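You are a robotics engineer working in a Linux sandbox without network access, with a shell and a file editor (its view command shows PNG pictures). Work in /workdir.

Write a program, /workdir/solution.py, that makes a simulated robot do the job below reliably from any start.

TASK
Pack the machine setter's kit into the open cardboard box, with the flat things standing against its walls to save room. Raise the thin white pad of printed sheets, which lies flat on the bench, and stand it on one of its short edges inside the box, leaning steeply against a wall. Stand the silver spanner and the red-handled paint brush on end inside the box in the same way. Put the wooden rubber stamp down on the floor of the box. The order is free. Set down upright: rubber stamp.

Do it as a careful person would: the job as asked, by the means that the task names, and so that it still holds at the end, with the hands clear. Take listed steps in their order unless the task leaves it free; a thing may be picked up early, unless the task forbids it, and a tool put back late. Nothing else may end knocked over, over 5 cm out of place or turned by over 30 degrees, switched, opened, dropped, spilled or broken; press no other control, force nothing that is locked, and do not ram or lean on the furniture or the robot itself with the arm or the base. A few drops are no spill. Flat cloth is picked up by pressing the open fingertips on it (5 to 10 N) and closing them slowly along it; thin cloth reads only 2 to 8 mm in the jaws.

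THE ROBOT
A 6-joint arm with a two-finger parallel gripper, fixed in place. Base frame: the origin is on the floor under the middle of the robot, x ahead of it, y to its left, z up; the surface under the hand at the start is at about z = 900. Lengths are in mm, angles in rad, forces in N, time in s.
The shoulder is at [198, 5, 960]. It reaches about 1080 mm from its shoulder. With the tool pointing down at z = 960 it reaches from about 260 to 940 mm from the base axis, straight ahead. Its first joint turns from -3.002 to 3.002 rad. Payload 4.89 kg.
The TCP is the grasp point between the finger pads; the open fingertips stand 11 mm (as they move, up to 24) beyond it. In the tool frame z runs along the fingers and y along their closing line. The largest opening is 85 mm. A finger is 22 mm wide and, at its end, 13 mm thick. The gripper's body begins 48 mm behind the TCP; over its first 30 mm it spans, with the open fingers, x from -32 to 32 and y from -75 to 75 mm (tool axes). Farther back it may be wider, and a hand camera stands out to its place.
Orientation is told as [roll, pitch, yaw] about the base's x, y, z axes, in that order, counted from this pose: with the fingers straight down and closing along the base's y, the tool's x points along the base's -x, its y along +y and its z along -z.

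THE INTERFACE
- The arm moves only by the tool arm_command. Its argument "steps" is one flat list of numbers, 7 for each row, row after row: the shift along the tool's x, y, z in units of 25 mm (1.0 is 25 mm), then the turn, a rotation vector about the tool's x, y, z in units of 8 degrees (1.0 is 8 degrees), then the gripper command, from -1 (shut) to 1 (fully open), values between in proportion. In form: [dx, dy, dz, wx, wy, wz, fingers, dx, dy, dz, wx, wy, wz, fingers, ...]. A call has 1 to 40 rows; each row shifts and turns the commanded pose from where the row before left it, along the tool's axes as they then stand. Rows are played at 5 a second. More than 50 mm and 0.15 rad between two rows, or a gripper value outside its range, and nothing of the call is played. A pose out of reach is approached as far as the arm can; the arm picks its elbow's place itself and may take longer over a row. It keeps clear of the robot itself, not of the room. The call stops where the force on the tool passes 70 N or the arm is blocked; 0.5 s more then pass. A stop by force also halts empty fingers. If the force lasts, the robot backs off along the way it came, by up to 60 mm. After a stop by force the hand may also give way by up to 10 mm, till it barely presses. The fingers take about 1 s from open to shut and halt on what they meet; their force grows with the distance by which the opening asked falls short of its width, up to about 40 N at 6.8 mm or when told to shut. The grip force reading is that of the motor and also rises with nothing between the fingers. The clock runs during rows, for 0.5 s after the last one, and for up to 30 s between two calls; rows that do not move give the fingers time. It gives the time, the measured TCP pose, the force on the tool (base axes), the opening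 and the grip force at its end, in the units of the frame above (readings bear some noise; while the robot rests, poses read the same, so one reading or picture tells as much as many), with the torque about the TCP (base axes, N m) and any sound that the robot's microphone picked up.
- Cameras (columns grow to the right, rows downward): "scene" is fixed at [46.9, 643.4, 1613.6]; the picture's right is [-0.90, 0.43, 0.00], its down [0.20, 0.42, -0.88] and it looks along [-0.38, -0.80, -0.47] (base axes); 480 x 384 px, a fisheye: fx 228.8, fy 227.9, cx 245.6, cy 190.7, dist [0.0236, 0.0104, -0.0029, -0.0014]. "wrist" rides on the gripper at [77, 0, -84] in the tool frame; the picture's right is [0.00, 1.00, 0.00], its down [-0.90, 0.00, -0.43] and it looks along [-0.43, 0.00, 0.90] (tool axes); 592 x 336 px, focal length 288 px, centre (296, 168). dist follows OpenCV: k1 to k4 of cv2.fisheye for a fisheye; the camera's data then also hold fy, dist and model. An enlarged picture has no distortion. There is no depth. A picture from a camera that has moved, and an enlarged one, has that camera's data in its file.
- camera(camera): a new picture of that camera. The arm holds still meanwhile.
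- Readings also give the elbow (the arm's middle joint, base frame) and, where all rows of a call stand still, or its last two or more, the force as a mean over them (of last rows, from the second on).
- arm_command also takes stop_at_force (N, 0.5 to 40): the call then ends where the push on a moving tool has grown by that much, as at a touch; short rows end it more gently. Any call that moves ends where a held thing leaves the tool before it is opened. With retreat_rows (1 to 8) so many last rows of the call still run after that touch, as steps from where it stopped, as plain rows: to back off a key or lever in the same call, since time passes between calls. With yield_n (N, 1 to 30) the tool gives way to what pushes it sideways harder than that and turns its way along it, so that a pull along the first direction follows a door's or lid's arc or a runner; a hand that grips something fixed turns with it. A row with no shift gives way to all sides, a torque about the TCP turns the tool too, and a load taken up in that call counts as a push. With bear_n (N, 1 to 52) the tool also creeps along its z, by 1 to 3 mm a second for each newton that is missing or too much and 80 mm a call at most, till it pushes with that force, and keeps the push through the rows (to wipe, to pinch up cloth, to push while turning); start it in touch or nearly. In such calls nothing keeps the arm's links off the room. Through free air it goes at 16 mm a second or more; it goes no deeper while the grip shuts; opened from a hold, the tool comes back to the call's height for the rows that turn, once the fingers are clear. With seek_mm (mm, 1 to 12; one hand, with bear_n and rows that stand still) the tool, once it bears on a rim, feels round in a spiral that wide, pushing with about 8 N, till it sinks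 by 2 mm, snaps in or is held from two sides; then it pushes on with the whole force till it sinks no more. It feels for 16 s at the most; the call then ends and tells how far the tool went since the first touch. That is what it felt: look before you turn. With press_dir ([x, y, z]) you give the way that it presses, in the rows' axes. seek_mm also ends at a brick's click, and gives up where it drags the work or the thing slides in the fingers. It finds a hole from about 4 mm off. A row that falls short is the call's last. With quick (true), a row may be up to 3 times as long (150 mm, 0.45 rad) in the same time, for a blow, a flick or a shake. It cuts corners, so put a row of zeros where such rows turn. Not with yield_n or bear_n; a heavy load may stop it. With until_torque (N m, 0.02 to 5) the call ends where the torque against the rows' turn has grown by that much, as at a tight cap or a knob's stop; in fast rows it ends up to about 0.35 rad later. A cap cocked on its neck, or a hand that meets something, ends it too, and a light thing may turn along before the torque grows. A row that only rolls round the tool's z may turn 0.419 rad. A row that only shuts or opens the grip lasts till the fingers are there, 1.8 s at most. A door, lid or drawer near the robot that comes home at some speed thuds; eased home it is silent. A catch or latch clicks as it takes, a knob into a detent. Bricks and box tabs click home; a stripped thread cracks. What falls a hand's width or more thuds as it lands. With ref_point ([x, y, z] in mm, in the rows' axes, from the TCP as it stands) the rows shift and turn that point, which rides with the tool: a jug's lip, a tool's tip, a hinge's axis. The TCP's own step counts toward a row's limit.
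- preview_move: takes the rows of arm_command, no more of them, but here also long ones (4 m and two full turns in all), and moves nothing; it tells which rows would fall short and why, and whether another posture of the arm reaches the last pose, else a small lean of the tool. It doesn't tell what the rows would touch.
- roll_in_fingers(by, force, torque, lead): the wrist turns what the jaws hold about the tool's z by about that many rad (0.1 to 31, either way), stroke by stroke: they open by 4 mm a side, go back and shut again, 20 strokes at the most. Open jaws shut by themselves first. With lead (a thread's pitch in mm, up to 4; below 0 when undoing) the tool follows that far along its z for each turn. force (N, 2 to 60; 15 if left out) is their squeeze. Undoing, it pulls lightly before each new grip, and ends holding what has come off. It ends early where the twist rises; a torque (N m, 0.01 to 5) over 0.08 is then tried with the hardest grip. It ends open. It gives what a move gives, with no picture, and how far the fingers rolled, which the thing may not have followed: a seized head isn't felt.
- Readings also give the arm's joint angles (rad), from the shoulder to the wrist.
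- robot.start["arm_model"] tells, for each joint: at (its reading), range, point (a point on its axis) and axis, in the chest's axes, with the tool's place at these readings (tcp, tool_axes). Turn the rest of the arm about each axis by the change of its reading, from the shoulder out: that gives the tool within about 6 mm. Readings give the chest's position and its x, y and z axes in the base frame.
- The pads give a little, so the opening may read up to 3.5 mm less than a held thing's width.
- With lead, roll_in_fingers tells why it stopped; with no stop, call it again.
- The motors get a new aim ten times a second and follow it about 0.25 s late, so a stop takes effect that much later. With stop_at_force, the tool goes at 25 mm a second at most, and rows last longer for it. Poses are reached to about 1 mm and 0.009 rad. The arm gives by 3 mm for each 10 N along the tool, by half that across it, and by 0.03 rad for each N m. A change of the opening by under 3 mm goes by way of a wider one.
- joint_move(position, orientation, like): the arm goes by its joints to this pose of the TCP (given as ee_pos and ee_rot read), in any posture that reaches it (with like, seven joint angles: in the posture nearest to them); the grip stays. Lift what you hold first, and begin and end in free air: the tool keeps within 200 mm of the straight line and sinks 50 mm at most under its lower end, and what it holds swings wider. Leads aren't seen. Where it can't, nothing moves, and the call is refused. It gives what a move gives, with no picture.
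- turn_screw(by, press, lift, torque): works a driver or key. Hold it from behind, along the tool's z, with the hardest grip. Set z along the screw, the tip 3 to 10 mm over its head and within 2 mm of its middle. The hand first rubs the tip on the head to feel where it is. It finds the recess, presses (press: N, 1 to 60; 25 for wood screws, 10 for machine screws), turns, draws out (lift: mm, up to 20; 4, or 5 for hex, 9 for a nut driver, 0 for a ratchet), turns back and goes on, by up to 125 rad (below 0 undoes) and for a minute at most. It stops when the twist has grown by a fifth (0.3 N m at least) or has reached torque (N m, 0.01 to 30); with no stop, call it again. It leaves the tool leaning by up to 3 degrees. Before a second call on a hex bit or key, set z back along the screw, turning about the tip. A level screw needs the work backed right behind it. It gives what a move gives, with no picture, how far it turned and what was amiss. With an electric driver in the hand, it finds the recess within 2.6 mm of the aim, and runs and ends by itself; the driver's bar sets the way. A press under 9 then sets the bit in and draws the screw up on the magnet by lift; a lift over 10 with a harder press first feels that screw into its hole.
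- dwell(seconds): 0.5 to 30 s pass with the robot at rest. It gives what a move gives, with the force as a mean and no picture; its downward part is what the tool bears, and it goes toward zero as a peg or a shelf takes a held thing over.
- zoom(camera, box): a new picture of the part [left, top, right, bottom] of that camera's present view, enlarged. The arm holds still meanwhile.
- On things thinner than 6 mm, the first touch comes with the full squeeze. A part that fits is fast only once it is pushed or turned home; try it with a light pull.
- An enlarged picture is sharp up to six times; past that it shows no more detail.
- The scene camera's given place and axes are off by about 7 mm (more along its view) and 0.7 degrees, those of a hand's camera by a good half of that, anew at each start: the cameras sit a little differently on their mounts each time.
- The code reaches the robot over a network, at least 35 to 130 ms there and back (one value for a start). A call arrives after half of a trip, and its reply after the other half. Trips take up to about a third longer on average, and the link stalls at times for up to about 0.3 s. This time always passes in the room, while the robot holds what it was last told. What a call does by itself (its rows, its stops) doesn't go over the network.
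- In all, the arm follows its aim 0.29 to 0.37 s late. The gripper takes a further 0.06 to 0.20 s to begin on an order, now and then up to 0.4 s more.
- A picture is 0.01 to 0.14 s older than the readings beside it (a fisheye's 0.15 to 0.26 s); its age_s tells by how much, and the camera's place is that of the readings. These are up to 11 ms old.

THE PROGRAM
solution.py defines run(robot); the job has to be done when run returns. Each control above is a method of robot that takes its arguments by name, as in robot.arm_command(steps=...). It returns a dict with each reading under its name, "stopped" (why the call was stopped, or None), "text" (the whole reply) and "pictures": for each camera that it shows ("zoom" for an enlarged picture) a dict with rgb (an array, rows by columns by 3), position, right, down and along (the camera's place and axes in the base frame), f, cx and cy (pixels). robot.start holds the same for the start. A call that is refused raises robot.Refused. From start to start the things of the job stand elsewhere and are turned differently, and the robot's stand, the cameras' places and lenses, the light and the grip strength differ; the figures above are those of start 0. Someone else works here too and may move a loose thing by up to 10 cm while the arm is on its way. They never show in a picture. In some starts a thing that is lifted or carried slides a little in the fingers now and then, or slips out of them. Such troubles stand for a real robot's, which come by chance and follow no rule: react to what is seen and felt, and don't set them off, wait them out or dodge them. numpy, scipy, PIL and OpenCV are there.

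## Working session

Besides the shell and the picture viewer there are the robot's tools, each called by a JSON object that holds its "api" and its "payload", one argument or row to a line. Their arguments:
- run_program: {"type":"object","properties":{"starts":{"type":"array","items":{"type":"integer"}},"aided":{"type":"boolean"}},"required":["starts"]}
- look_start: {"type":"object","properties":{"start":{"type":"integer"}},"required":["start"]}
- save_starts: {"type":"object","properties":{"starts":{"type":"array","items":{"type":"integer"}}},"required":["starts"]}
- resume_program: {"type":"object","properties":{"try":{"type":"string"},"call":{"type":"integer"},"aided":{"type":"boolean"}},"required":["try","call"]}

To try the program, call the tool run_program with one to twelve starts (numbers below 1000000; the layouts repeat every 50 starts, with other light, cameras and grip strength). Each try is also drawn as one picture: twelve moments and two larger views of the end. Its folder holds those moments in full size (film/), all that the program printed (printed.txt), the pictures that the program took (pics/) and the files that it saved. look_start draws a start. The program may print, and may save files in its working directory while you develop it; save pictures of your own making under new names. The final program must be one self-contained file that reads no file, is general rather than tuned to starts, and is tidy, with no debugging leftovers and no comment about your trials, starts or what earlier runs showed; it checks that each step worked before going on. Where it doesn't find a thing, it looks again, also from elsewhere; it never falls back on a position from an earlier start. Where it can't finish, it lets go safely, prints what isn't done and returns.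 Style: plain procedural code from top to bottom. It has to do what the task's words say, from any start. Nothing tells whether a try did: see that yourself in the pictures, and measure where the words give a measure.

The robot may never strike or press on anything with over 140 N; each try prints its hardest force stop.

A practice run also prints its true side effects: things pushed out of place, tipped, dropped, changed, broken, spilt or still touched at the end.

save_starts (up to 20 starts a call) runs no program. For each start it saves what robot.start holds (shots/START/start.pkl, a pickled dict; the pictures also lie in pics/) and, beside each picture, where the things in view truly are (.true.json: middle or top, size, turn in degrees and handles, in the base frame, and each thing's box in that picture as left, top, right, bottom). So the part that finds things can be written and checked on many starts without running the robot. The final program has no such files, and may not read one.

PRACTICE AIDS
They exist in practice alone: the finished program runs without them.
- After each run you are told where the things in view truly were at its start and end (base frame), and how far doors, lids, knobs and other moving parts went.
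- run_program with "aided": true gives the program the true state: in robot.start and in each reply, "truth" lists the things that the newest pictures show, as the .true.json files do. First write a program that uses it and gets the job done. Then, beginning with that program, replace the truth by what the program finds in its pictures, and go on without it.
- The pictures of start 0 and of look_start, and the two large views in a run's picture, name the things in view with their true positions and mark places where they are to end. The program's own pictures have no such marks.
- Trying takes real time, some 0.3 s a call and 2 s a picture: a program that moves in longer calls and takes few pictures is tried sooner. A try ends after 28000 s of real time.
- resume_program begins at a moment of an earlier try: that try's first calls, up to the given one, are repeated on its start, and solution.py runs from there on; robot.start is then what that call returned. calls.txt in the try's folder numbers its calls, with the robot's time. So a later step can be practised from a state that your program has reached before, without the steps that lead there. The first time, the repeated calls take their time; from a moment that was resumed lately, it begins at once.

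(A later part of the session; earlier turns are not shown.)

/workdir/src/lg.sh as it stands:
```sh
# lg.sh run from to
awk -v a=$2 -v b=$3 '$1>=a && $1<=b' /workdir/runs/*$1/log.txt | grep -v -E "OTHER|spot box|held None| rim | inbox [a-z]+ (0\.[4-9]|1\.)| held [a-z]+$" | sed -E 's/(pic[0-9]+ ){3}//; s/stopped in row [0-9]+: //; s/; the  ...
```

{"api": "run_program", "payload": {
  "starts": [110,111,120,122,123,127,128,132,133,134,135,136],
  "aided": true
}}

```text
start 110: the program ran to its end; ended at 367 s after 139 calls; force stops 0; side effects: none; picture: runs/029_start110/film.png
truly, at the start (base frame, mm): pad of moulding recipe sheets middle [441.0, 452.0, 903.0], turned 105.0 degrees; open cardboard box middle [543.0, -3.0, 1000.0], turned 0.0 degrees; spanner middle [495.0, 773.0, 904.0], turned -67.0 degrees; paint brush middle [658.0, 489.0, 908.0], turned -66.0 degrees; rubber stamp middle [447.0, -474.0, 939.0], turned -120.0 degrees; carton top [541.0, 0.0, 906.0], turned 0.0 degrees
truly, at the end (base frame, mm): pad of moulding recipe sheets middle [651.0, 1.0, 978.0], turned 0.0 degrees; open cardboard box middle [546.0, -3.0, 1000.0], turned 0.0 degrees; spanner middle [545.0, 76.0, 991.0], turned -87.0 degrees; paint brush middle [444.0, -4.0, 1013.0], turned -2.0 degrees; rubber stamp middle [545.0, -1.0, 945.0], turned 180.0 degrees; cup lid middle [681.0, -255.0, 1004.0], turned -85.0 degrees
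truly, parts that move: green test key slides from 0 (shut) to 3 (open) mm: -0 at the start, -0 to -0 on the way, -0 at the end; kitchen scale tare button slides from 0 (shut) to 2 (open) mm: -0 at the start, -0 to -0 on the way, -0 at the end; tester ram slides from 0 (shut) to 58 (open) mm: 0 at the start, 0 to 0 on the way, 0 at the end; feed handwheel turns from 0 (shut) to 360 (open) degrees: -0 at the start, -0 to -0 on the way, -0 at the end; red main switch turns from -90 (shut) to 0 (open) degrees: 0 at the start, 0 to 0 on the way, 0 at the end; top drawer slides from 0 (shut) to 360 (open) mm: 0 at the start, 0 to 0 on the way, 0 at the end; middle drawer slides from 0 (shut) to 360 (open) mm: 0 at the start, 0 to 0 on the way, 0 at the end; white back key slides from 0 (shut) to 3 (open) mm: -0 at the start, -0 to -0 on the way, -0 at the end
4 packed

start 111: the program ran to its end; ended at 2875 s after 1049 calls; force stops 0; side effects: stamp tipped; carton was pushed out of place; picture: runs/029_start111/film.png
truly, at the start (base frame, mm): pad of moulding recipe sheets middle [563.0, -213.0, 903.0], turned -97.0 degrees; open cardboard box middle [491.0, -516.0, 1000.0], turned 49.0 degrees; spanner middle [861.0, 45.0, 904.0], turned -32.0 degrees; paint brush middle [842.0, -98.0, 908.0], turned -55.0 degrees; rubber stamp middle [161.0, -753.0, 939.0], turned 166.0 degrees
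truly, at the end (base frame, mm): pad of moulding recipe sheets middle [610.0, -273.0, 903.0], turned 94.0 degrees; open cardboard box middle [465.0, -458.0, 1000.0], turned 53.0 degrees; spanner middle [399.0, -413.0, 991.0], turned -34.0 degrees; paint brush middle [513.0, -517.0, 932.0], turned 59.0 degrees; rubber stamp middle [477.0, -551.0, 928.0], turned -82.0 degrees; carton top [461.0, -458.0, 906.0], turned 53.0 degrees; tester ram middle [983.0, -332.0, 1164.0], slid to 0.0 (shut 0.0, open 58.0)
truly, parts that move: tester ram slides from 0 (shut) to 58 (open) mm: 0 at the start, 0 to 0 on the way, 0 at the end; green test key slides from 0 (shut) to 3 (open) mm: -0 at the start, -0 to -0 on the way, -0 at the end; black forward key slides from 0 (shut) to 3 (open) mm: -0 at the start, -0 to -0 on the way, -0 at the end; blue find part key slides from 0 (shut) to 3 (open) mm: -0 at the start, -0 to -0 on the way, -0 at the end; green belt on key slides from 0 (shut) to 3 (open) mm: -0 at the start, -0 to -0 on the way, -0 at the end; red belt off key slides from 0 (shut) to 3 (open) mm: -0 at the start, -0 to -0 on the way, -0 at the end; feed handwheel turns from 0 (shut) to 360 (open) degrees: -0 at the start, -0 to -0 on the way, -0 at the end; red emergency stop button slides from 0 (shut) to 6 (open) mm: 0 at the start, 0 to 0 on the way, 0 at the end
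Not done: the stamp is not packed (the stamp slipped out of the fingers).
Not done: the brush is not packed (the hand has no room to take the brush).
Not done: the pad is not packed (the pad was not found).
  96.3 setback stamp the stamp slipped out of the fingers call41
 557.0 setback stamp the stamp slipped out of the fingers call175
2140.2 setback brush the brush slipped out of the fingers call727
2157.0 setback brush the hand has no room to take the brush call738
2262.6 setback brush the hand has no room to take the brush call765
2304.5 setback brush the hand has no room to take the brush call776
2346.6 setback brush the hand has no room to take the brush call787
2405.3 setback spanner the spanner slipped out of the fingers call797
2529.4 setback pad the pad slipped out of the fingers call841
2591.5 setback pad the pad was not found call882
2658.9 setback pad the pad was not found call923
2729.2 setback pad the pad was not found call964
2799.3 setback pad the pad was not found call1007
2866.8 setback pad the pad was not found call1048
1 packed

start 120: the program ran to its end; ended at 433 s after 172 calls; force stops 0; side effects: none; picture: runs/029_start120/film.png
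truly, at the start (base frame, mm): pad of moulding recipe sheets middle [602.0, -134.0, 903.0], turned -171.0 degrees; open cardboard box middle [408.0, -382.0, 1000.0], turned -39.0 degrees; spanner middle [1017.0, 166.0, 904.0], turned 86.0 degrees; paint brush middle [861.0, -62.0, 908.0], turned -163.0 degrees; rubber stamp middle [287.0, -617.0, 939.0], turned 46.0 degrees; carton top [408.0, -378.0, 906.0], turned -39.0 degrees
truly, at the end (base frame, mm): pad of moulding recipe sheets middle [494.0, -441.0, 978.0], turned -39.0 degrees; open cardboard box middle [408.0, -381.0, 1000.0], turned -39.0 degrees; spanner middle [362.0, -438.0, 991.0], turned 50.0 degrees; paint brush middle [328.0, -313.0, 1014.0], turned -38.0 degrees; rubber stamp middle [407.0, -376.0, 945.0], turned -20.0 degrees; carton top [408.0, -378.0, 906.0], turned -39.0 degrees
truly, parts that move: tester ram slides from 0 (shut) to 58 (open) mm: 0 at the start, 0 to 0 on the way, 0 at the end; green test key slides from 0 (shut) to 3 (open) mm: -0 at the start, -0 to -0 on the way, -0 at the end; black forward key slides from 0 (shut) to 3 (open) mm: -0 at the start, -0 to -0 on the way, -0 at the end; blue find part key slides from 0 (shut) to 3 (open) mm: -0 at the start, -0 to -0 on the way, -0 at the end; white back key slides from 0 (shut) to 3 (open) mm: -0 at the start, -0 to -0 on the way, -0 at the end; green belt on key slides from 0 (shut) to 3 (open) mm: -0 at the start, -0 to -0 on the way, -0 at the end; red belt off key slides from 0 (shut) to 3 (open) mm: -0 at the start, -0 to -0 on the way, -0 at the end; feed handwheel turns from 0 (shut) to 360 (open) degrees: -0 at the start, -0 to -0 on the way, -0 at the end
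 139.8 setback brush the brush slipped out of the fingers call57
4 packed

start 122: the program ran to its end; ended at 342 s after 119 calls; force stops 0; side effects: none; picture: runs/029_start122/film.png
truly, at the start (base frame, mm): pad of moulding recipe sheets middle [555.0, -49.0, 903.0], turned -1.0 degrees; open cardboard box middle [328.0, -353.0, 1000.0], turned 148.0 degrees; spanner middle [832.0, 173.0, 904.0], turned -30.0 degrees; paint brush middle [662.0, 68.0, 908.0], turned -56.0 degrees; carton top [328.0, -356.0, 906.0], turned 148.0 degrees; cup lid middle [273.0, -660.0, 1004.0], turned -130.0 degrees
truly, at the end (base frame, mm): pad of moulding recipe sheets middle [424.0, -413.0, 978.0], turned 148.0 degrees; open cardboard box middle [331.0, -355.0, 1000.0], turned 148.0 degrees; spanner middle [297.0, -425.0, 991.0], turned 55.0 degrees; paint brush middle [244.0, -307.0, 1013.0], turned -31.0 degrees; rubber stamp middle [338.0, -360.0, 945.0], turned 149.0 degrees
truly, parts that move: tester ram slides from 0 (shut) to 58 (open) mm: 0 at the start, 0 to 0 on the way, 0 at the end; kitchen scale tare button slides from 0 (shut) to 2 (open) mm: -0 at the start, -0 to -0 on the way, -0 at the end; blue air valve turns from 0 (shut) to 90 (open) degrees: 0 at the start, 0 to 0 on the way, 0 at the end; green test key slides from 0 (shut) to 3 (open) mm: -0 at the start, -0 to -0 on the way, -0 at the end; green belt on key slides from 0 (shut) to 3 (open) mm: -0 at the start, -0 to -0 on the way, -0 at the end; yellow reset key slides from 0 (shut) to 3 (open) mm: -0 at the start, -0 to -0 on the way, -0 at the end; red belt off key slides from 0 (shut) to 3 (open) mm: -0 at the start, -0 to -0 on the way, -0 at the end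; blue find part key slides from 0 (shut) to 3 (open) mm: -0 at the start, -0 to -0 on the way, -0 at the end
4 packed

start 123: the program ran to its end; ended at 547 s after 180 calls; force stops 0; side effects: none; picture: runs/029_start123/film.png
truly, at the start (base frame, mm): pad of moulding recipe sheets middle [426.0, 265.0, 903.0], turned 98.0 degrees; open cardboard box middle [508.0, -14.0, 1000.0], turned -21.0 degrees; spanner middle [400.0, 902.0, 904.0], turned 112.0 degrees; paint brush middle [560.0, 394.0, 908.0], turned 83.0 degrees; rubber stamp middle [420.0, -569.0, 939.0], turned -138.0 degrees
truly, at the end (base frame, mm): pad of moulding recipe sheets middle [404.0, 28.0, 978.0], turned 159.0 degrees; open cardboard box middle [505.0, -13.0, 1000.0], turned -21.0 degrees; spanner middle [437.0, -60.0, 910.0], turned -8.0 degrees; paint brush middle [564.0, 39.0, 1012.0], turned -110.0 degrees; rubber stamp middle [500.0, -9.0, 945.0], turned -25.0 degrees; cup lid middle [622.0, -255.0, 1004.0], turned -85.0 degrees
truly, parts that move: yellow reset key slides from 0 (shut) to 3 (open) mm: -0 at the start, -0 to -0 on the way, -0 at the end; blue find part key slides from 0 (shut) to 3 (open) mm: -0 at the start, -0 to -0 on the way, -0 at the end; tester ram slides from 0 (shut) to 58 (open) mm: 0 at the start, 0 to 0 on the way, 0 at the end; kitchen scale tare button slides from 0 (shut) to 2 (open) mm: -0 at the start, -0 to -0 on the way, -0 at the end; green test key slides from 0 (shut) to 3 (open) mm: -0 at the start, -0 to -0 on the way, -0 at the end; blue air valve turns from 0 (shut) to 90 (open) degrees: 0 at the start, 0 to 0 on the way, 0 at the end; feed handwheel turns from 0 (shut) to 360 (open) degrees: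 -0 at the start, -0 to -0 on the way, -0 at the end; green belt on key slides from 0 (shut) to 3 (open) mm: -0 at the start, -0 to -0 on the way, -0 at the end
Not done: the spanner is not packed (the hand has no room to take the spanner).
 385.4 setback spanner the hand has no room to take the spanner call146
 428.3 setback spanner the hand has no room to take the spanner call157
 471.5 setback spanner the hand has no room to take the spanner call168
 514.8 setback spanner the hand has no room to take the spanner call179
3 packed

start 127: the program ran to its end; ended at 418 s after 148 calls; force stops 0; side effects: none; picture: runs/029_start127/film.png
truly, at the start (base frame, mm): pad of moulding recipe sheets middle [510.0, -76.0, 903.0], turned 32.0 degrees; open cardboard box middle [393.0, -376.0, 1000.0], turned -48.0 degrees; spanner middle [993.0, 286.0, 904.0], turned 171.0 degrees; paint brush middle [788.0, 103.0, 908.0], turned 67.0 degrees; rubber stamp middle [276.0, -680.0, 939.0], turned 99.0 degrees; carton top [394.0, -373.0, 906.0], turned -48.0 degrees; cup lid middle [230.0, -590.0, 1004.0], turned -130.0 degrees; plastic cup middle [230.0, -590.0, 953.0], turned -130.0 degrees; plastic cup middle [159.0, -654.0, 953.0], turned -110.0 degrees
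truly, at the end (base frame, mm): pad of moulding recipe sheets middle [320.0, -290.0, 978.0], turned -48.0 degrees; open cardboard box middle [392.0, -374.0, 1000.0], turned -48.0 degrees; spanner middle [448.0, -319.0, 991.0], turned -138.0 degrees; paint brush middle [462.0, -443.0, 1013.0], turned 128.0 degrees; rubber stamp middle [393.0, -372.0, 945.0], turned -52.0 degrees; plastic cup middle [583.0, -272.0, 953.0], turned -150.0 degrees
truly, parts that move: tester ram slides from 0 (shut) to 58 (open) mm: 0 at the start, 0 to 0 on the way, 0 at the end; kitchen scale tare button slides from 0 (shut) to 2 (open) mm: -0 at the start, -0 to -0 on the way, -0 at the end; green test key slides from 0 (shut) to 3 (open) mm: -0 at the start, -0 to -0 on the way, -0 at the end; blue air valve turns from 0 (shut) to 90 (open) degrees: 0 at the start, 0 to 0 on the way, 0 at the end; feed handwheel turns from 0 (shut) to 360 (open) degrees: -0 at the start, -0 to -0 on the way, -0 at the end; red belt off key slides from 0 (shut) to 3 (open) mm: -0 at the start, -0 to -0 on the way, -0 at the end; green belt on key slides from 0 (shut) to 3 (open) mm: -0 at the start, -0 to -0 on the way, -0 at the end; yellow reset key slides from 0 (shut) to 3 (open) mm: -0 at the start, -0 to -0 on the way, -0 at the end
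4 packed

start 128: the program ran to its end; ended at 434 s after 158 calls; force stops 0; side effects: none; picture: runs/029_start128/film.png
truly, at the start (base frame, mm): pad of moulding recipe sheets middle [583.0, -88.0, 903.0], turned -135.0 degrees; open cardboard box middle [385.0, -389.0, 1000.0], turned -45.0 degrees; spanner middle [947.0, 206.0, 904.0], turned 128.0 degrees; paint brush middle [737.0, -120.0, 908.0], turned -129.0 degrees; rubber stamp middle [201.0, -966.0, 939.0], turned -23.0 degrees; cup lid middle [304.0, -665.0, 1004.0], turned -130.0 degrees; plastic cup middle [304.0, -665.0, 953.0], turned -130.0 degrees; plastic cup middle [233.0, -728.0, 953.0], turned -110.0 degrees
truly, at the end (base frame, mm): pad of moulding recipe sheets middle [439.0, -328.0, 978.0], turned 45.0 degrees; open cardboard box middle [386.0, -388.0, 1000.0], turned -45.0 degrees; spanner middle [313.0, -309.0, 991.0], turned -48.0 degrees; paint brush middle [455.0, -452.0, 1012.0], turned 134.0 degrees; rubber stamp middle [387.0, -382.0, 945.0], turned -41.0 degrees; plastic cup middle [658.0, -346.0, 953.0], turned -150.0 degrees
truly, parts that move: tester ram slides from 0 (shut) to 58 (open) mm: 0 at the start, 0 to 0 on the way, 0 at the end; green test key slides from 0 (shut) to 3 (open) mm: -0 at the start, -0 to -0 on the way, -0 at the end; black forward key slides from 0 (shut) to 3 (open) mm: -0 at the start, -0 to -0 on the way, -0 at the end; blue find part key slides from 0 (shut) to 3 (open) mm: -0 at the start, -0 to -0 on the way, -0 at the end; white back key slides from 0 (shut) to 3 (open) mm: -0 at the start, -0 to -0 on the way, -0 at the end; feed handwheel turns from 0 (shut) to 360 (open) degrees: -0 at the start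, -0 to -0 on the way, -0 at the end; green belt on key slides from 0 (shut) to 3 (open) mm: -0 at the start, -0 to -0 on the way, -0 at the end; red belt off key slides from 0 (shut) to 3 (open) mm: -0 at the start, -0 to -0 on the way, -0 at the end
4 packed

start 132: the program ran to its end; ended at 378 s after 151 calls; force stops 0; side effects: none; picture: runs/029_start132/film.png
truly, at the start (base frame, mm): pad of moulding recipe sheets middle [546.0, -240.0, 903.0], turned 65.0 degrees; open cardboard box middle [414.0, -488.0, 1000.0], turned -45.0 degrees; spanner middle [828.0, -16.0, 904.0], turned 135.0 degrees; paint brush middle [745.0, -106.0, 908.0], turned -45.0 degrees; rubber stamp middle [304.0, -667.0, 939.0], turned 69.0 degrees; carton top [414.0, -485.0, 906.0], turned -45.0 degrees
truly, at the end (base frame, mm): pad of moulding recipe sheets middle [339.0, -409.0, 978.0], turned 135.0 degrees; open cardboard box middle [414.0, -488.0, 1000.0], turned -45.0 degrees; spanner middle [468.0, -430.0, 991.0], turned -137.0 degrees; paint brush middle [382.0, -542.0, 1011.0], turned 45.0 degrees; rubber stamp middle [419.0, -486.0, 945.0], turned -27.0 degrees; carton top [415.0, -484.0, 906.0], turned -45.0 degrees; blue find part key middle [599.0, -620.0, 952.0], slid to -0.0 (shut 0.0, open 3.0); black forward key middle [634.0, -585.0, 952.0], slid to -0.0 (shut 0.0, open 3.0); yellow reset key middle [564.0, -655.0, 952.0], slid to -0.0 (shut 0.0, open 3.0); plastic cup middle [687.0, -446.0, 953.0], turned -150.0 degrees; white back key middle [670.0, -549.0, 952.0], slid to -0.0 (shut 0.0, open 3.0)
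truly, parts that move: tester ram slides from 0 (shut) to 58 (open) mm: 0 at the start, 0 to 0 on the way, 0 at the end; kitchen scale tare button slides from 0 (shut) to 2 (open) mm: -0 at the start, -0 to -0 on the way, -0 at the end; blue air valve turns from 0 (shut) to 90 (open) degrees: 0 at the start, 0 to 0 on the way, 0 at the end; green test key slides from 0 (shut) to 3 (open) mm: -0 at the start, -0 to -0 on the way, -0 at the end; green belt on key slides from 0 (shut) to 3 (open) mm: -0 at the start, -0 to -0 on the way, -0 at the end; red belt off key slides from 0 (shut) to 3 (open) mm: -0 at the start, -0 to -0 on the way, -0 at the end; yellow reset key slides from 0 (shut) to 3 (open) mm: -0 at the start, -0 to -0 on the way, -0 at the end; feed handwheel turns from 0 (shut) to 360 (open) degrees: -0 at the start, -0 to -0 on the way, -0 at the end
 142.0 setback brush the brush slipped out of the fingers call61
4 packed

start 133: the program ran to its end; ended at 377 s after 137 calls; force stops 0; side effects: none; picture: runs/029_start133/film.png
truly, at the start (base frame, mm): pad of moulding recipe sheets middle [383.0, 158.0, 903.0], turned -89.0 degrees; open cardboard box middle [480.0, -94.0, 1000.0], turned -170.0 degrees; spanner middle [501.0, 742.0, 904.0], turned -154.0 degrees; paint brush middle [571.0, 477.0, 908.0], turned 50.0 degrees; rubber stamp middle [387.0, -543.0, 939.0], turned -148.0 degrees; carton top [483.0, -96.0, 906.0], turned -170.0 degrees; plastic cup middle [602.0, 170.0, 953.0], turned -105.0 degrees
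truly, at the end (base frame, mm): pad of moulding recipe sheets middle [593.0, -77.0, 978.0], turned -170.0 degrees; open cardboard box middle [484.0, -93.0, 1000.0], turned -170.0 degrees; spanner middle [497.0, -169.0, 991.0], turned 98.0 degrees; paint brush middle [386.0, -111.0, 1014.0], turned 10.0 degrees; rubber stamp middle [488.0, -95.0, 945.0], turned -173.0 degrees; cup lid middle [577.0, -305.0, 1004.0], turned -85.0 degrees; plastic cup middle [577.0, -305.0, 953.0], turned -85.0 degrees
truly, parts that move: blue find part key slides from 0 (shut) to 3 (open) mm: -0 at the start, -0 to -0 on the way, -0 at the end; black forward key slides from 0 (shut) to 3 (open) mm: -0 at the start, -0 to -0 on the way, -0 at the end; yellow reset key slides from 0 (shut) to 3 (open) mm: -0 at the start, -0 to -0 on the way, -0 at the end; tester ram slides from 0 (shut) to 58 (open) mm: 0 at the start, 0 to 0 on the way, 0 at the end; kitchen scale tare button slides from 0 (shut) to 2 (open) mm: -0 at the start, -0 to -0 on the way, -0 at the end; blue air valve turns from 0 (shut) to 90 (open) degrees: 0 at the start, 0 to 0 on the way, 0 at the end; green test key slides from 0 (shut) to 3 (open) mm: -0 at the start, -0 to -0 on the way, -0 at the end; feed handwheel turns from 0 (shut) to 360 (open) degrees: -0 at the start, -0 to -0 on the way, -0 at the end
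 221.4 setback spanner the spanner slipped out of the fingers call83
4 packed

start 134: the program ran to its end; ended at 722 s after 305 calls; force stops 0; side effects: none; picture: runs/029_start134/film.png
truly, at the start (base frame, mm): pad of moulding recipe sheets middle [603.0, -35.0, 903.0], turned 159.0 degrees; open cardboard box middle [348.0, -402.0, 1000.0], turned 129.0 degrees; spanner middle [839.0, 45.0, 904.0], turned 35.0 degrees; paint brush middle [805.0, -104.0, 908.0], turned 47.0 degrees; carton top [347.0, -405.0, 906.0], turned 129.0 degrees; cup lid middle [236.0, -667.0, 1004.0], turned -130.0 degrees; plastic cup middle [236.0, -667.0, 953.0], turned -130.0 degrees; plastic cup middle [165.0, -730.0, 953.0], turned -110.0 degrees
truly, at the end (base frame, mm): pad of moulding recipe sheets middle [418.0, -487.0, 978.0], turned -51.0 degrees; open cardboard box middle [350.0, -402.0, 1000.0], turned 129.0 degrees; spanner middle [839.0, 46.0, 904.0], turned 35.0 degrees; paint brush middle [771.0, -38.0, 914.0], turned 62.0 degrees; rubber stamp middle [336.0, -392.0, 945.0], turned 113.0 degrees; carton top [349.0, -405.0, 906.0], turned 129.0 degrees; plastic cup middle [589.0, -348.0, 953.0], turned -150.0 degrees
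truly, parts that move: tester ram slides from 0 (shut) to 58 (open) mm: 0 at the start, 0 to 0 on the way, 0 at the end; kitchen scale tare button slides from 0 (shut) to 2 (open) mm: -0 at the start, -0 to -0 on the way, -0 at the end; blue air valve turns from 0 (shut) to 90 (open) degrees: 0 at the start, 0 to 0 on the way, 0 at the end; green test key slides from 0 (shut) to 3 (open) mm: -0 at the start, -0 to -0 on the way, -0 at the end; yellow reset key slides from 0 (shut) to 3 (open) mm: -0 at the start, -0 to -0 on the way, -0 at the end; green belt on key slides from 0 (shut) to 3 (open) mm: -0 at the start, -0 to -0 on the way, -0 at the end; red belt off key slides from 0 (shut) to 3 (open) mm: -0 at the start, -0 to -0 on the way, -0 at the end; feed handwheel turns from 0 (shut) to 360 (open) degrees: -0 at the start, -0 to -0 on the way, -0 at the end
Not done: the brush is not packed (the hand has no room to take the brush).
 217.3 setback brush the brush slipped out of the fingers call82
 364.4 setback brush the hand has no room to take the brush call162
 371.5 setback brush the hand has no room to take the brush call165
 375.0 setback spanner the hand has no room to take the spanner call166
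 510.4 setback pad the pad slipped out of the fingers call221
 619.8 setback pad the pad slipped out of the fingers call275
3 packed

start 135: the program ran to its end; ended at 656 s after 311 calls; force stops 0; side effects: none; picture: runs/029_start135/film.png
truly, at the start (base frame, mm): pad of moulding recipe sheets middle [462.0, 258.0, 903.0], turned 175.0 degrees; open cardboard box middle [507.0, -177.0, 1000.0], turned -92.0 degrees; paint brush middle [569.0, 466.0, 908.0], turned 148.0 degrees; rubber stamp middle [462.0, -504.0, 939.0], turned -129.0 degrees; carton top [510.0, -175.0, 906.0], turned -92.0 degrees
truly, at the end (base frame, mm): pad of moulding recipe sheets middle [521.0, -271.0, 980.0], turned 85.0 degrees; open cardboard box middle [507.0, -177.0, 1000.0], turned -92.0 degrees; spanner middle [587.0, -178.0, 991.0], turned 178.0 degrees; paint brush middle [517.0, -76.0, 1013.0], turned -90.0 degrees; rubber stamp middle [510.0, -174.0, 945.0], turned -96.0 degrees; cup lid middle [697.0, -355.0, 1004.0], turned -85.0 degrees; plastic cup middle [692.0, -450.0, 953.0], turned -65.0 degrees; feed handwheel middle [813.0, -395.0, 1000.0], turned to -0.0 degrees (shut 0.0, open 360.0); plastic cup middle [697.0, -355.0, 953.0], turned -85.0 degrees; ink pad middle [697.0, -645.0, 908.0], turned -90.0 degrees
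truly, parts that move: black forward key slides from 0 (shut) to 3 (open) mm: -0 at the start, -0 to -0 on the way, -0 at the end; white back key slides from 0 (shut) to 3 (open) mm: -0 at the start, -0 to -0 on the way, -0 at the end; blue find part key slides from 0 (shut) to 3 (open) mm: -0 at the start, -0 to -0 on the way, -0 at the end; tester ram slides from 0 (shut) to 58 (open) mm: 0 at the start, 0 to 0 on the way, 0 at the end; kitchen scale tare button slides from 0 (shut) to 2 (open) mm: -0 at the start, -0 to -0 on the way, -0 at the end; blue air valve turns from 0 (shut) to 90 (open) degrees: 0 at the start, 0 to 0 on the way, 0 at the end; green test key slides from 0 (shut) to 3 (open) mm: -0 at the start, -0 to -0 on the way, -0 at the end; feed handwheel turns from 0 (shut) to 360 (open) degrees: -0 at the start, -0 to -0 on the way, -0 at the end
Not done: the pad is not packed (the hand has no room to take the pad).
 146.9 setback brush the brush slipped out of the fingers call61
 361.0 setback pad the arm was stopped: out of reach call144
 367.3 setback free the pad slipped out of the fingers call146
 429.9 setback pad the pad slipped out of the fingers call168
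 492.2 setback pad the hand has no room to take the pad call214
 576.1 setback pad the hand has no room to take the pad call265
 647.9 setback pad the hand has no room to take the pad call310
3 packed

start 136: the program ran to its end; ended at 459 s after 167 calls; force stops 0; side effects: none; picture: runs/029_start136/film.png
truly, at the start (base frame, mm): pad of moulding recipe sheets middle [692.0, -234.0, 903.0], turned -64.0 degrees; open cardboard box middle [405.0, -577.0, 1000.0], turned -44.0 degrees; spanner middle [890.0, 162.0, 904.0], turned 11.0 degrees; paint brush middle [834.0, -92.0, 908.0], turned -41.0 degrees; rubber stamp middle [72.0, -710.0, 939.0], turned -9.0 degrees; carton top [405.0, -573.0, 906.0], turned -44.0 degrees
truly, at the end (base frame, mm): pad of moulding recipe sheets middle [323.0, -498.0, 978.0], turned -44.0 degrees; open cardboard box middle [403.0, -575.0, 1000.0], turned -44.0 degrees; spanner middle [346.0, -623.0, 991.0], turned 39.0 degrees; paint brush middle [475.0, -642.0, 1013.0], turned 135.0 degrees; rubber stamp middle [401.0, -571.0, 945.0], turned -43.0 degrees; cup lid middle [355.0, -786.0, 1004.0], turned -130.0 degrees; yellow reset key middle [599.0, -691.0, 952.0], slid to -0.0 (shut 0.0, open 3.0); blue find part key middle [634.0, -655.0, 952.0], slid to -0.0 (shut 0.0, open 3.0); green belt on key middle [539.0, -751.0, 952.0], slid to -0.0 (shut 0.0, open 3.0); black forward key middle [670.0, -620.0, 952.0], slid to -0.0 (shut 0.0, open 3.0)
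truly, parts that move: tester ram slides from 0 (shut) to 58 (open) mm: 0 at the start, 0 to 0 on the way, 0 at the end; kitchen scale tare button slides from 0 (shut) to 2 (open) mm: -0 at the start, -0 to -0 on the way, -0 at the end; green test key slides from 0 (shut) to 3 (open) mm: -0 at the start, -0 to -0 on the way, -0 at the end; white back key slides from 0 (shut) to 3 (open) mm: -0 at the start, -0 to -0 on the way, -0 at the end; black forward key slides from 0 (shut) to 3 (open) mm: -0 at the start, -0 to -0 on the way, -0 at the end; yellow reset key slides from 0 (shut) to 3 (open) mm: -0 at the start, -0 to -0 on the way, -0 at the end; green belt on key slides from 0 (shut) to 3 (open) mm: -0 at the start, -0 to -0 on the way, -0 at the end; feed handwheel turns from 0 (shut) to 360 (open) degrees: -0 at the start, -0 to -0 on the way, -0 at the end
 354.6 setback pad the pad slipped out of the fingers call135
4 packed
```

```bash
cd /workdir/src; sh lg.sh 029_start123 200 430 150; echo; sh lg.sh 029_start134 150 720 140 | grep -v -E "spot (pad|spanner) 0\.[6-9]"
```

```text
 202 grip 0.76 [-2. -0.4 -1.3 0.9] 6.61 pic24 inhand [48.3 1.1 66.9] model [47.3 0.9 68. ] tilt 75 model 76
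 213 floor True -1.74
 213 grip 0.69 [-1.8 -0.3 0.4 1.2] 5.91 pic25 inhand [48.3 0.6 67.4] model [46.1 0.9 66.8] tilt 75 model 76
 222 move spanner take call88
 232 spot spanner 1.04 [399.2 899.5 904.5 y111.6] err [-2. 1.7] -0.4 tilt 1 pic27
 239 touch 0.15
 243 shut 12.70 12.60
 246 grip 0.86 [ 0.2 -2.2 -0.1 1.4] 5.94 pic28 inhand [23.8 1.8 58. ] model [23.5 3. 56.1] tilt 1 model 0
 257 over pic29 inhand [24.3 1.5 57.9] model [23.5 3. 56.1] tilt 77 model 76 call100
 257 grip 0.64 [ 1.5 -1.8 0.9 -0.1] 5.75 pic29 inhand [24.3 1.5 57.9] model [23.5 3. 56.1] tilt 77 model 76
 262 grip 0.82 [ 0.2 -1.5 -1.5 -0. ] 4.52 pic30 inhand [24.1 1.5 58.2] model [23.5 3. 56.1] tilt 77 model 76
 272 floor True 2.04
 272 grip 0.89 [ 1.4 -1.5 -1.3 0. ] 5.71 pic31 inhand [24.2 1.8 58.6] model [24.8 3. 57.5] tilt 77 model 76
 281 move pad slide call110
 289 spot pad 0.95 [426.7 262.8 903.0 y99.5] err [-2.2 -0.4] 1.5 tilt 0 pic33
 296 touch 0.25
 309 MOVED pad [426. 265. 903.] 98.00 -> [354. 302. 903.] 177.00 tilt 0 pic34
 309 spot pad 0.91 [355.1 301.7 903.0 y178.8] err [-1.1 0.3] 1.8 tilt 0 pic34
 309 move pad pinch call121
 316 prepinch pic35
 331 shut 5.90 6
 350 over pic36 inhand [ 0.2 0.5 74. ] model [ 0. 0. 73.5] tilt 98 model 98 call130
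 364 floor True 0.83
 375 MOVED pad [ 416. 22. 1204.] 166.00 -> [404. 28. 978.] 159.00 tilt 106 pic37
 375 MOVED box [ 508. -14. 1000.] -21.00 -> [ 505. -13. 1000.] -21.00 tilt 0 pic37
 375 MOVED spanner [477. -80. 991.] 61.00 -> [437. -60. 910.] -8.00 tilt 1 pic37
 375 MOVED brush [ 567. 38. 1012.] -110.00 -> [ 564. 39. 1012.] -110.00 tilt 74 pic37
 375 MOVED stamp [503. -10. 945.] -24.00 -> [500. -9. 945.] -25.00 tilt 0 pic37
 375 inbox spanner 0.25 [475.7 -84.7 992.0 y68.6] err [ 41.7 -19.1] 76.6 tilt 1 my 77 dz 82 pic37
 385 deep spanner 0.81 [438.0 -60.7 911.3 y-8.4] pic41 err [ 1.1 -0.5] -0.4 tilt 1 my 6 dz 1 pic41
 385 move spanner None call146
 385 setback spanner the hand has no room to take the spanner call146
 428 deep spanner 0.82 [437.6 -60.4 911.1 y-8.3] pic46 err [ 0.6 -0.3] -0.3 tilt 1 my 2 dz 1 pic46
 428 move spanner None call157
 428 setback spanner the hand has no room to take the spanner call157

 154 MOVED stamp [ 336. -391. 1170.] 113.00 -> [ 336. -391. 945.] 113.00 tilt 0 pic16
 154 move brush shift call56
 162 spot brush 0.92 [803.2 -105.7 908.5 y47.9] err [-2.4 0.2] 0.9 tilt 0 pic17
 169 touch 0.23
 174 shut 51.10 49.00
 195 move brush take call71
 199 MOVED brush [ 805. -104. 908.] 47.00 -> [797. 123. 908.] 45.00 tilt 0 pic18
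 199 spot brush 0.89 [794.0 123.0 908.5 y46.1] err [-2.1 2.1] 1.1 tilt 0 pic18
 205 touch 0.16
 210 shut 31.00 28.68
 213 grip 0.84 [-1.1 -1.8 2.1 0.1] 6.70 pic19 inhand [48.2 2.1 65.9] model [47.2 0.5 65.1] tilt 0 model 0
 217 call82 STOP the held thing left the tool [] rows 34 p [736.9, -127.5, 1115.1] w 0.0 held brush since 7.3
 217 call82 SLIP brush [48.2 2.1 65.9] -> [ 16.9 -84.1 203.7] w 0.0 tilt 9 since 7.3 z 1115.1
 217 setback brush the brush slipped out of the fingers call82
 222 MOVED brush [795. 123. 978.] 44.00 -> [768. -39. 915.] 64.00 tilt 9 pic20
 222 spot brush 0.89 [767.9 -36.1 908.5 y64.2] err [2.5 1.3] 0.2 tilt 9 pic20
 222 move brush slide call85
 229 spot brush 0.78 [768.3 -44.5 908.5 y62.4] err [-4.8 -2.7] -1.6 tilt 9 pic21
 234 touch 4.54
 237 spot brush 0.84 [767.6 -36.7 908.5 y65.3] err [1.8 1.4] 1.3 tilt 9 pic22
 237 move brush slide call92
 240 spot brush 0.78 [772.4 -36.2 908.5 y65.3] err [ 4.4 -2.8] 1.3 tilt 9 pic23
 245 touch 6.46
 249 spot brush 0.86 [773.8 -38.4 908.5 y64.1] err [ 3.1 -5. ] 0.1 tilt 9 pic24
 249 move brush slide call99
 252 spot brush 0.77 [772.0 -42.7 908.5 y59.2] err [-1.6 -5.2] -4.8 tilt 9 pic25
 257 touch 4.62
 260 spot brush 0.88 [769.8 -37.4 908.5 y63.2] err [ 2.2 -0.9] -0.8 tilt 9 pic26
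 260 move brush slide call106
 267 spot brush 0.73 [765.1 -36.3 908.5 y61.5] err [1.1 3.8] -2.5 tilt 9 pic27
 272 touch 5.44
 276 spot brush 0.93 [769.4 -36.0 908.5 y62.8] err [3.7 1.5] -0.2 tilt 9 pic28
 276 move brush slide call113
 282 spot brush 0.76 [769.3 -47.1 908.5 y61.3] err [-6.2 -3.5] -1.7 tilt 9 pic29
 288 touch 3.82
 292 spot brush 0.86 [772.2 -35.0 908.5 y63.3] err [ 5. -1.] 0.3 tilt 9 pic30
 295 spot brush 0.89 [771.5 -35.9 908.5 y62.4] err [ 3.9 -0.8] -0.6 tilt 9 pic31
 295 move brush slide call123
 301 spot brush 0.78 [769.5 -44.9 908.5 y61.9] err [-5.1 -3.2] -1.1 tilt 9 pic32
 307 touch 3.84
 310 spot brush 0.78 [770.5 -42.3 908.5 y61.0] err [-2.3 -2.8] -2.0 tilt 9 pic33
 310 move brush slide call131
 314 spot brush 0.88 [774.0 -34.6 908.5 y61.4] err [ 6.1 -2.5] -1.6 tilt 9 pic34
 321 touch 5.76
 324 spot brush 0.90 [771.6 -36.6 908.5 y61.4] err [1.5 0.2] -0.6 tilt 10 pic35
 324 move brush slide call139
 328 spot brush 0.77 [770.9 -44.5 908.5 y60.6] err [-5.8 -2.9] -1.4 tilt 10 pic36
 334 touch 3.83
 338 spot brush 0.85 [771.9 -38.7 908.5 y60.8] err [-0.2 -1.2] -1.2 tilt 10 pic37
 338 move brush slide call147
 342 spot brush 0.88 [775.1 -34.0 908.5 y60.3] err [ 5.4 -1.8] -1.7 tilt 10 pic38
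 347 touch 6.64
 350 spot brush 0.91 [772.0 -36.7 908.5 y61.4] err [ 1.6 -0.3] -0.6 tilt 10 pic39
 350 move brush slide call154
 354 spot brush 0.78 [770.9 -44.0 908.5 y60.8] err [-5.3 -2.7] -1.2 tilt 10 pic40
 360 touch 4.04
 364 spot brush 0.86 [773.1 -34.8 908.5 y62.1] err [ 3.8 -0.4] 0.1 tilt 10 pic41
 364 move brush None call162
 364 setback brush the hand has no room to take the brush call162
 371 spot brush 0.91 [773.2 -34.7 908.5 y61.3] err [ 3.9 -0.4] -0.7 tilt 10 pic42
 371 move brush None call165
 371 setback brush the hand has no room to take the brush call165
 375 move spanner None call166
 375 setback spanner the hand has no room to take the spanner call166
 379 spot spanner 0.45 [983.4 41.7 904.5 y-137.5] err [115.9 -86.3] -172.5 tilt 1 pic43
 414 spot spanner 0.48 [1005.0 -96.3 904.5 y136.5] err [ 54.4 -211.7] 101.5 tilt 1 pic55
 427 spot spanner 0.46 [1106.1 -277.5 904.5 y133.3] err [ 33.2 -418.1] 98.3 tilt 1 pic56
 445 deep spanner 0.35 [400.4 -312.3 1004.7 y34.3] pic60 err [-564.7 -41.9] -0.7 tilt 1 my 89 dz 101 pic60
 445 move pad slide call203
 470 touch 0.05
 479 MOVED pad [603. -35. 903.] 159.00 -> [568. 0. 903.] 136.00 tilt 0 pic62
 479 move pad pinch call214
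 484 prepinch pic63
 498 shut 6.20 6
 510 call221 STOP the held thing left the tool [] rows 36 p [523.8, -311.9, 1281.6] w 0.3 held pad since 11.5
 510 call221 SLIP pad [ 1.1 0.4 74.5] -> [100.1 -79.7 393.4] w 0.3 tilt 0 since 11.5 z 1281.6
 510 setback pad the pad slipped out of the fingers call221
 514 MOVED pad [568. 0. 903.] 136.00 -> [ 462. -157. 903.] 161.00 tilt 0 pic64
 514 move pad slide call224
 526 touch 0.24
 535 MOVED pad [ 462. -157. 903.] 161.00 -> [492. -78. 903.] 135.00 tilt 0 pic66
 535 move pad slide call235
 544 touch 0.03
 551 MOVED pad [492. -78. 903.] 135.00 -> [495. -74. 903.] 136.00 tilt 0 pic68
 551 move pad slide call246
 560 touch 0.04
 567 move pad slide call257
 577 touch 0.22
 584 move pad pinch call268
 589 prepinch pic73
 608 shut 6.00 6
 619 call275 STOP the held thing left the tool [] rows 33 p [617.8, -173.4, 1225.1] w 0.0 held pad since 10.9
 619 call275 SLIP pad [ 0.3 -0.4 75. ] -> [ 9.5 -307.4 105.2] w 0.0 tilt 0 since 10.9 z 1225.1
 619 setback pad the pad slipped out of the fingers call275
 625 MOVED pad [496. -74. 903.] 135.00 -> [ 661. -166. 903.] 143.00 tilt 0 pic74
 625 move pad slide call278
 642 touch 0.05
 652 MOVED pad [ 661. -166. 903.] 143.00 -> [521. -53. 903.] 137.00 tilt 0 pic76
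 652 move pad pinch call289
 660 prepinch pic77
 680 shut 6.20 6
 693 over pic78 inhand [ 0.8 0. 73.6] model [ 0. 0. 73.5] tilt 98 model 98 call297
 706 floor True 0.33
```

```bash
cd /workdir/src; cat v5.py; python v5.py 029_start123:32,36,37,38 029_start134:20,43
```

```text
from dv import *
rows=[]
for spec in sys.argv[1:]:
    r,ns=spec.split(':'); d=dump(r); ns=ns.split(','); k=0.62 if len(ns)>2 else 1.0
    rows.append(np.hstack([cv2.resize(d['views'][int(n)].rgb,None,fx=k,fy=k,interpolation=cv2.INTER_AREA) for n in ns]))
w=max(r.shape[1] for r in rows)
cv2.imwrite('/workdir/tmp.png',np.vstack([np.pad(r,((0,0),(0,w-r.shape[1]),(0,0))) for r in rows])[...,::-1])
```

View /workdir/tmp.png

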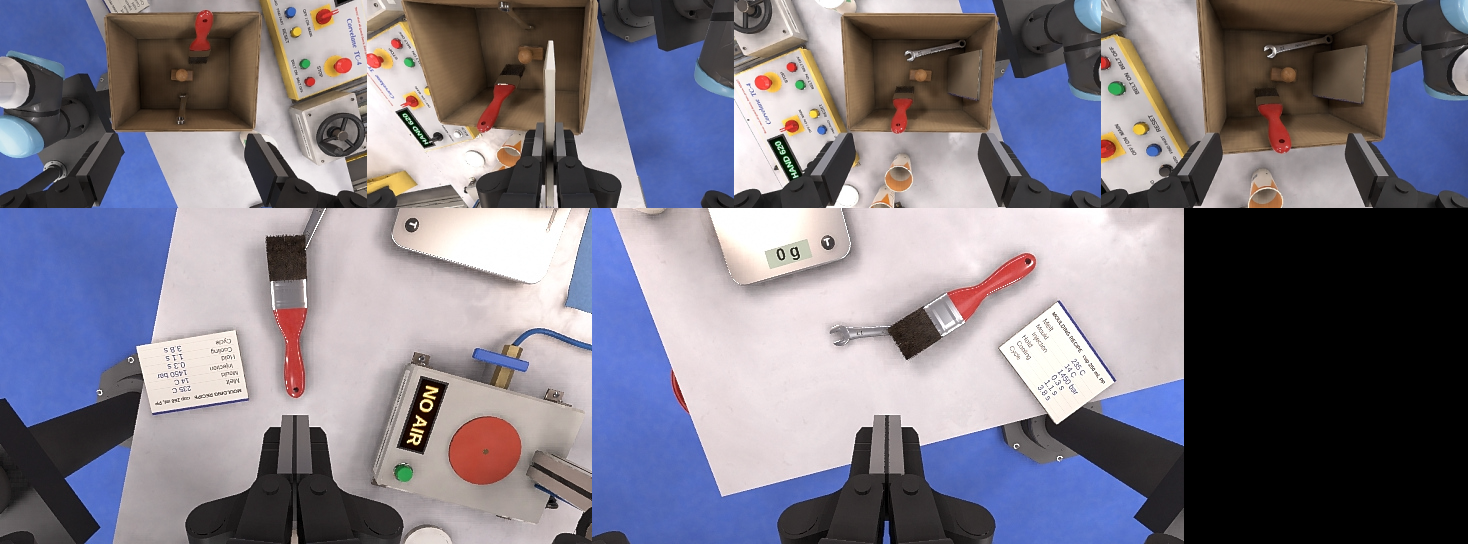

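```bash
cd /workdir/src; sh lg.sh 029_start135 300 580 170 | grep -v -E "spot (spanner) 0\.[6-9]"; echo; sh lg.sh 029_start111 85 760 150
```

```text
 304 inbox spanner 0.31 [599.0 -177.8 990.4 y176.2] err [-12. -0.6] -1.8 tilt 77 my 73 dz -1 pic35
 304 move pad slide call126
 312 spot pad 0.94 [461.9 260.0 903.0 y174.7] err [ 0.3 -2. ] -0.3 tilt 0 pic36
 318 touch 0.16
 327 MOVED pad [462. 258. 903.] 175.00 -> [359. 270. 903.] 180.00 tilt 0 pic37
 327 spot pad 0.95 [358.1 270.3 903.0 y179.4] err [ 0.9 -0.3] -0.6 tilt 0 pic37
 327 move pad pinch call137
 332 prepinch pic38
 346 shut 6.10 6
 361 call144 STOP t: 361.0
 361 call144 SLIP pad [-0.3 -0.4 76.8] -> [-12.3 -0. 76.5] w 6.1 tilt 24 since 14.2 z 1553.0
 361 setback pad the arm was stopped: out of reach call144
 367 call146 STOP the held thing left the tool [] rows 25 p [453.4, 339.7, 1110.8] w 0.0 held pad since 20.5
 367 call146 SLIP pad [-11.6 -0.9 76.2] -> [-1.000e-01 -1.316e+02 1.765e+02] w 0.0 tilt 0 since 20.5 z 1110.8
 367 setback free the pad slipped out of the fingers call146
 372 MOVED pad [359. 270. 903.] 180.00 -> [526. 342. 903.] 178.00 tilt 0 pic39
 372 spot pad 0.94 [526.2 341.8 903.0 y177.8] err [-0.2 0.2] -0.2 tilt 0 pic39
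 372 move pad slide call149
 378 spot pad 0.95 [525.2 343.3 903.0 y177.9] err [ 0.8 -1.3] -0.1 tilt 0 pic40
 384 touch 0.07
 394 MOVED pad [526. 342. 903.] 178.00 -> [357. 341. 903.] -180.00 tilt 0 pic41
 394 spot pad 0.94 [356.5 341.2 903.0 y-179.6] err [ 0.5 -0.2] 0.4 tilt 0 pic41
 394 move pad pinch call160
 399 prepinch pic42
 414 shut 6.00 6
 428 call167 SLIP pad [ 1.1 0.1 75.8] -> [ 0.6 0.2 81.9] w 6.0 tilt 98 since 14.1 z 1279.1
 429 call168 SLIP pad [ 0.6 0.2 81.9] -> [ 16. 32.6 297.5] w 0.0 tilt 89 since 15.1 z 1279.1
 429 setback pad the pad slipped out of the fingers call168
 435 MOVED pad [357. 341. 903.] -180.00 -> [ 521. -271. 980.] 85.00 tilt 90 pic43
 435 inbox spanner 0.33 [601.1 -180.0 990.3 y175.5] err [-14.2 1.5] -2.5 tilt 77 my 73 dz -1 pic43
 444 deep pad 0.38 [528.4 -281.0 969.0 y174.1] pic47 err [-9.4 -8.2] 89.1 tilt 90 my 76 dz -11 pic47
 485 spot pad 0.29 [824.7 -652.3 903.0 y-90.0] err [-353.4 -335.7] -175.0 tilt 90 pic63
 492 spot pad 0.44 [1011.2 -433.7 903.0 y-0.3] err [-119.3 -502.5] -85.3 tilt 90 pic64
 492 deep pad 0.38 [521.2 -284.1 957.9 y176.8] pic47 err [-13.1 -1.4] 91.8 tilt 90 my 74 dz -22 pic64
 492 move pad None call214
 492 setback pad the hand has no room to take the pad call214
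 504 inbox spanner 0.29 [588.8 -179.4 990.6 y175.7] err [-1.8 1.3] -2.3 tilt 77 my 73 dz -0 pic65
 514 deep spanner 0.31 [522.7 -226.6 916.5 y-71.6] pic69 err [62.5 50.8] 110.4 tilt 77 my 43 dz -75 pic69
 533 deep pad 0.39 [522.4 -285.2 957.6 y178.0] pic73 err [-14. -2.7] 93.0 tilt 90 my 76 dz -22 pic73
 576 spot pad 0.26 [825.0 -651.3 903.0 y-88.7] err [-352.4 -336. ] -173.7 tilt 90 pic89
 576 deep pad 0.39 [502.4 -278.2 972.3 y171.5] pic73 err [-8.8 17.9] 86.5 tilt 90 my 75 dz -8 pic89
 576 move pad None call265
 576 setback pad the hand has no room to take the pad call265

 90 over pic16 inhand [ 3.2 -0.2 21.7] model [ 0.8 -0.2 21.7] tilt 1 model 0 call40
 96 call41 STOP the held thing left the tool [] rows 40 p [490.2, -512.5, 1086.6] w 0.2 held stamp since 19.9
 96 call41 SLIP stamp [ 3.2 -0.2 21.7] -> [ -7.8 57.7 164.5] w 0.2 tilt 89 since 19.9 z 1086.6
 96 setback stamp the stamp slipped out of the fingers call41
 101 MOVED stamp [ 487. -516. 1170.] 47.00 -> [ 452. -469. 922.] 31.00 tilt 89 pic17
 114 deep stamp 0.68 [454.0 -466.9 923.0 y-150.2] pic21 err [2.8 0.8] -1.2 tilt 89 my 89 dz 1 pic21
 114 move stamp shift call52
 150 deep stamp 0.69 [453.1 -464.9 923.0 y-148.9] pic26 err [2.5 2.1] 0.1 tilt 89 my 89 dz 1 pic26
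 150 move stamp shift call66
 195 deep stamp 0.67 [453.3 -466.1 923.0 y-150.1] pic31 err [2.9 0.5] -1.1 tilt 89 my 89 dz 1 pic31
 195 move stamp shift call81
 241 deep stamp 0.68 [452.0 -464.0 923.0 y-149.4] pic36 err [2.4 2. ] -0.4 tilt 89 my 89 dz 1 pic36
 241 move stamp shift call95
 299 deep stamp 0.67 [452.4 -465.4 923.0 y-150.2] pic41 err [2. 0.6] -1.2 tilt 89 my 89 dz 1 pic41
 299 move stamp draw call110
 343 touch -1.48
 365 deep stamp 0.68 [451.9 -463.8 923.0 y-149.3] pic46 err [2.5 2.3] -0.3 tilt 89 my 89 dz 1 pic46
 365 move stamp draw call126
 411 touch -1.39
 423 MOVED stamp [ 451. -467. 922.] 31.00 -> [ 481. -507. 922.] 31.00 tilt 89 pic47
 431 deep stamp 0.73 [481.6 -503.9 923.0 y-148.3] pic51 err [2.1 2.3] 0.7 tilt 89 my 89 dz 1 pic51
 431 move stamp shift call142
 461 shut 30.70 32.00
 489 move stamp shift call153
 496 MOVED box [ 489. -515. 1000.] 49.00 -> [ 494. -512. 1000.] 48.00 tilt 0 pic52
 496 MOVED stamp [ 481. -507. 922.] 31.00 -> [ 188. -624. 916.] -134.00 tilt 89 pic52
 496 spot stamp 0.78 [188.5 -621.7 916.5 y48.6] err [-2. -1.2] 2.6 tilt 89 pic52
 505 shut 30.40 32.00
 526 move stamp take call165
 531 MOVED stamp [ 188. -624. 916.] -134.00 -> [ 192. -627. 939.] -165.00 tilt 0 pic53
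 531 spot stamp 0.88 [189.6 -624.7 939.0 y14.8] err [ 1.7 -2.8] -0.2 tilt 0 pic53
 540 shut 31.40 32.00
 552 over pic54 inhand [ 0.9 0.5 20.5] model [-0.7 0.2 21.1] tilt 2 model 0 call174
 557 call175 STOP the held thing left the tool [] rows 40 p [488.2, -514.5, 1106.3] w 0.0 held stamp since 17.0
 557 call175 SLIP stamp [ 0.9 0.5 20.5] -> [ 58.8 -69.8 178.9] w 0.0 tilt 108 since 17.0 z 1106.3
 557 setback stamp the stamp slipped out of the fingers call175
 562 MOVED stamp [ 487. -514. 1172.] 49.00 -> [ 501. -606. 928.] -89.00 tilt 108 pic55
 575 deep stamp 0.40 [502.3 -606.0 930.9 y92.0] pic59 err [0. 1.3] 1.0 tilt 108 my 103 dz 3 pic59
 618 spot stamp 0.50 [688.0 -545.2 924.0 y-143.4] err [-57.5 188.1] -54.4 tilt 108 pic73
 624 spot stamp 0.00 None
 624 deep stamp 0.40 [502.4 -605.9 930.9 y92.2] pic59 err [-0.1 1.4] 1.2 tilt 108 my 103 dz 3 pic74
 624 move stamp draw call216
 670 touch -3.96
 680 MOVED box [ 494. -513. 1000.] 48.00 -> [ 492. -508. 1000.] 49.00 tilt 0 pic75
 680 MOVED stamp [ 501. -606. 928.] -89.00 -> [ 501. -601. 928.] -88.00 tilt 108 pic75
 693 deep stamp 0.42 [503.1 -600.8 930.9 y91.1] pic79 err [-0.1 2.1] -0.9 tilt 108 my 103 dz 3 pic79
 734 spot stamp 0.46 [687.8 -543.9 924.0 y-145.7] err [-50.5 188.6] -57.7 tilt 108 pic92
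 740 spot stamp 0.33 [802.4 -428.6 924.0 y-100.6] err [-161.8 307.3] -12.6 tilt 108 pic93
 740 deep stamp 0.42 [503.1 -600.8 930.9 y91.1] pic79 err [-0.1 2.1] -0.9 tilt 108 my 103 dz 3 pic93
 740 move stamp draw call261
```

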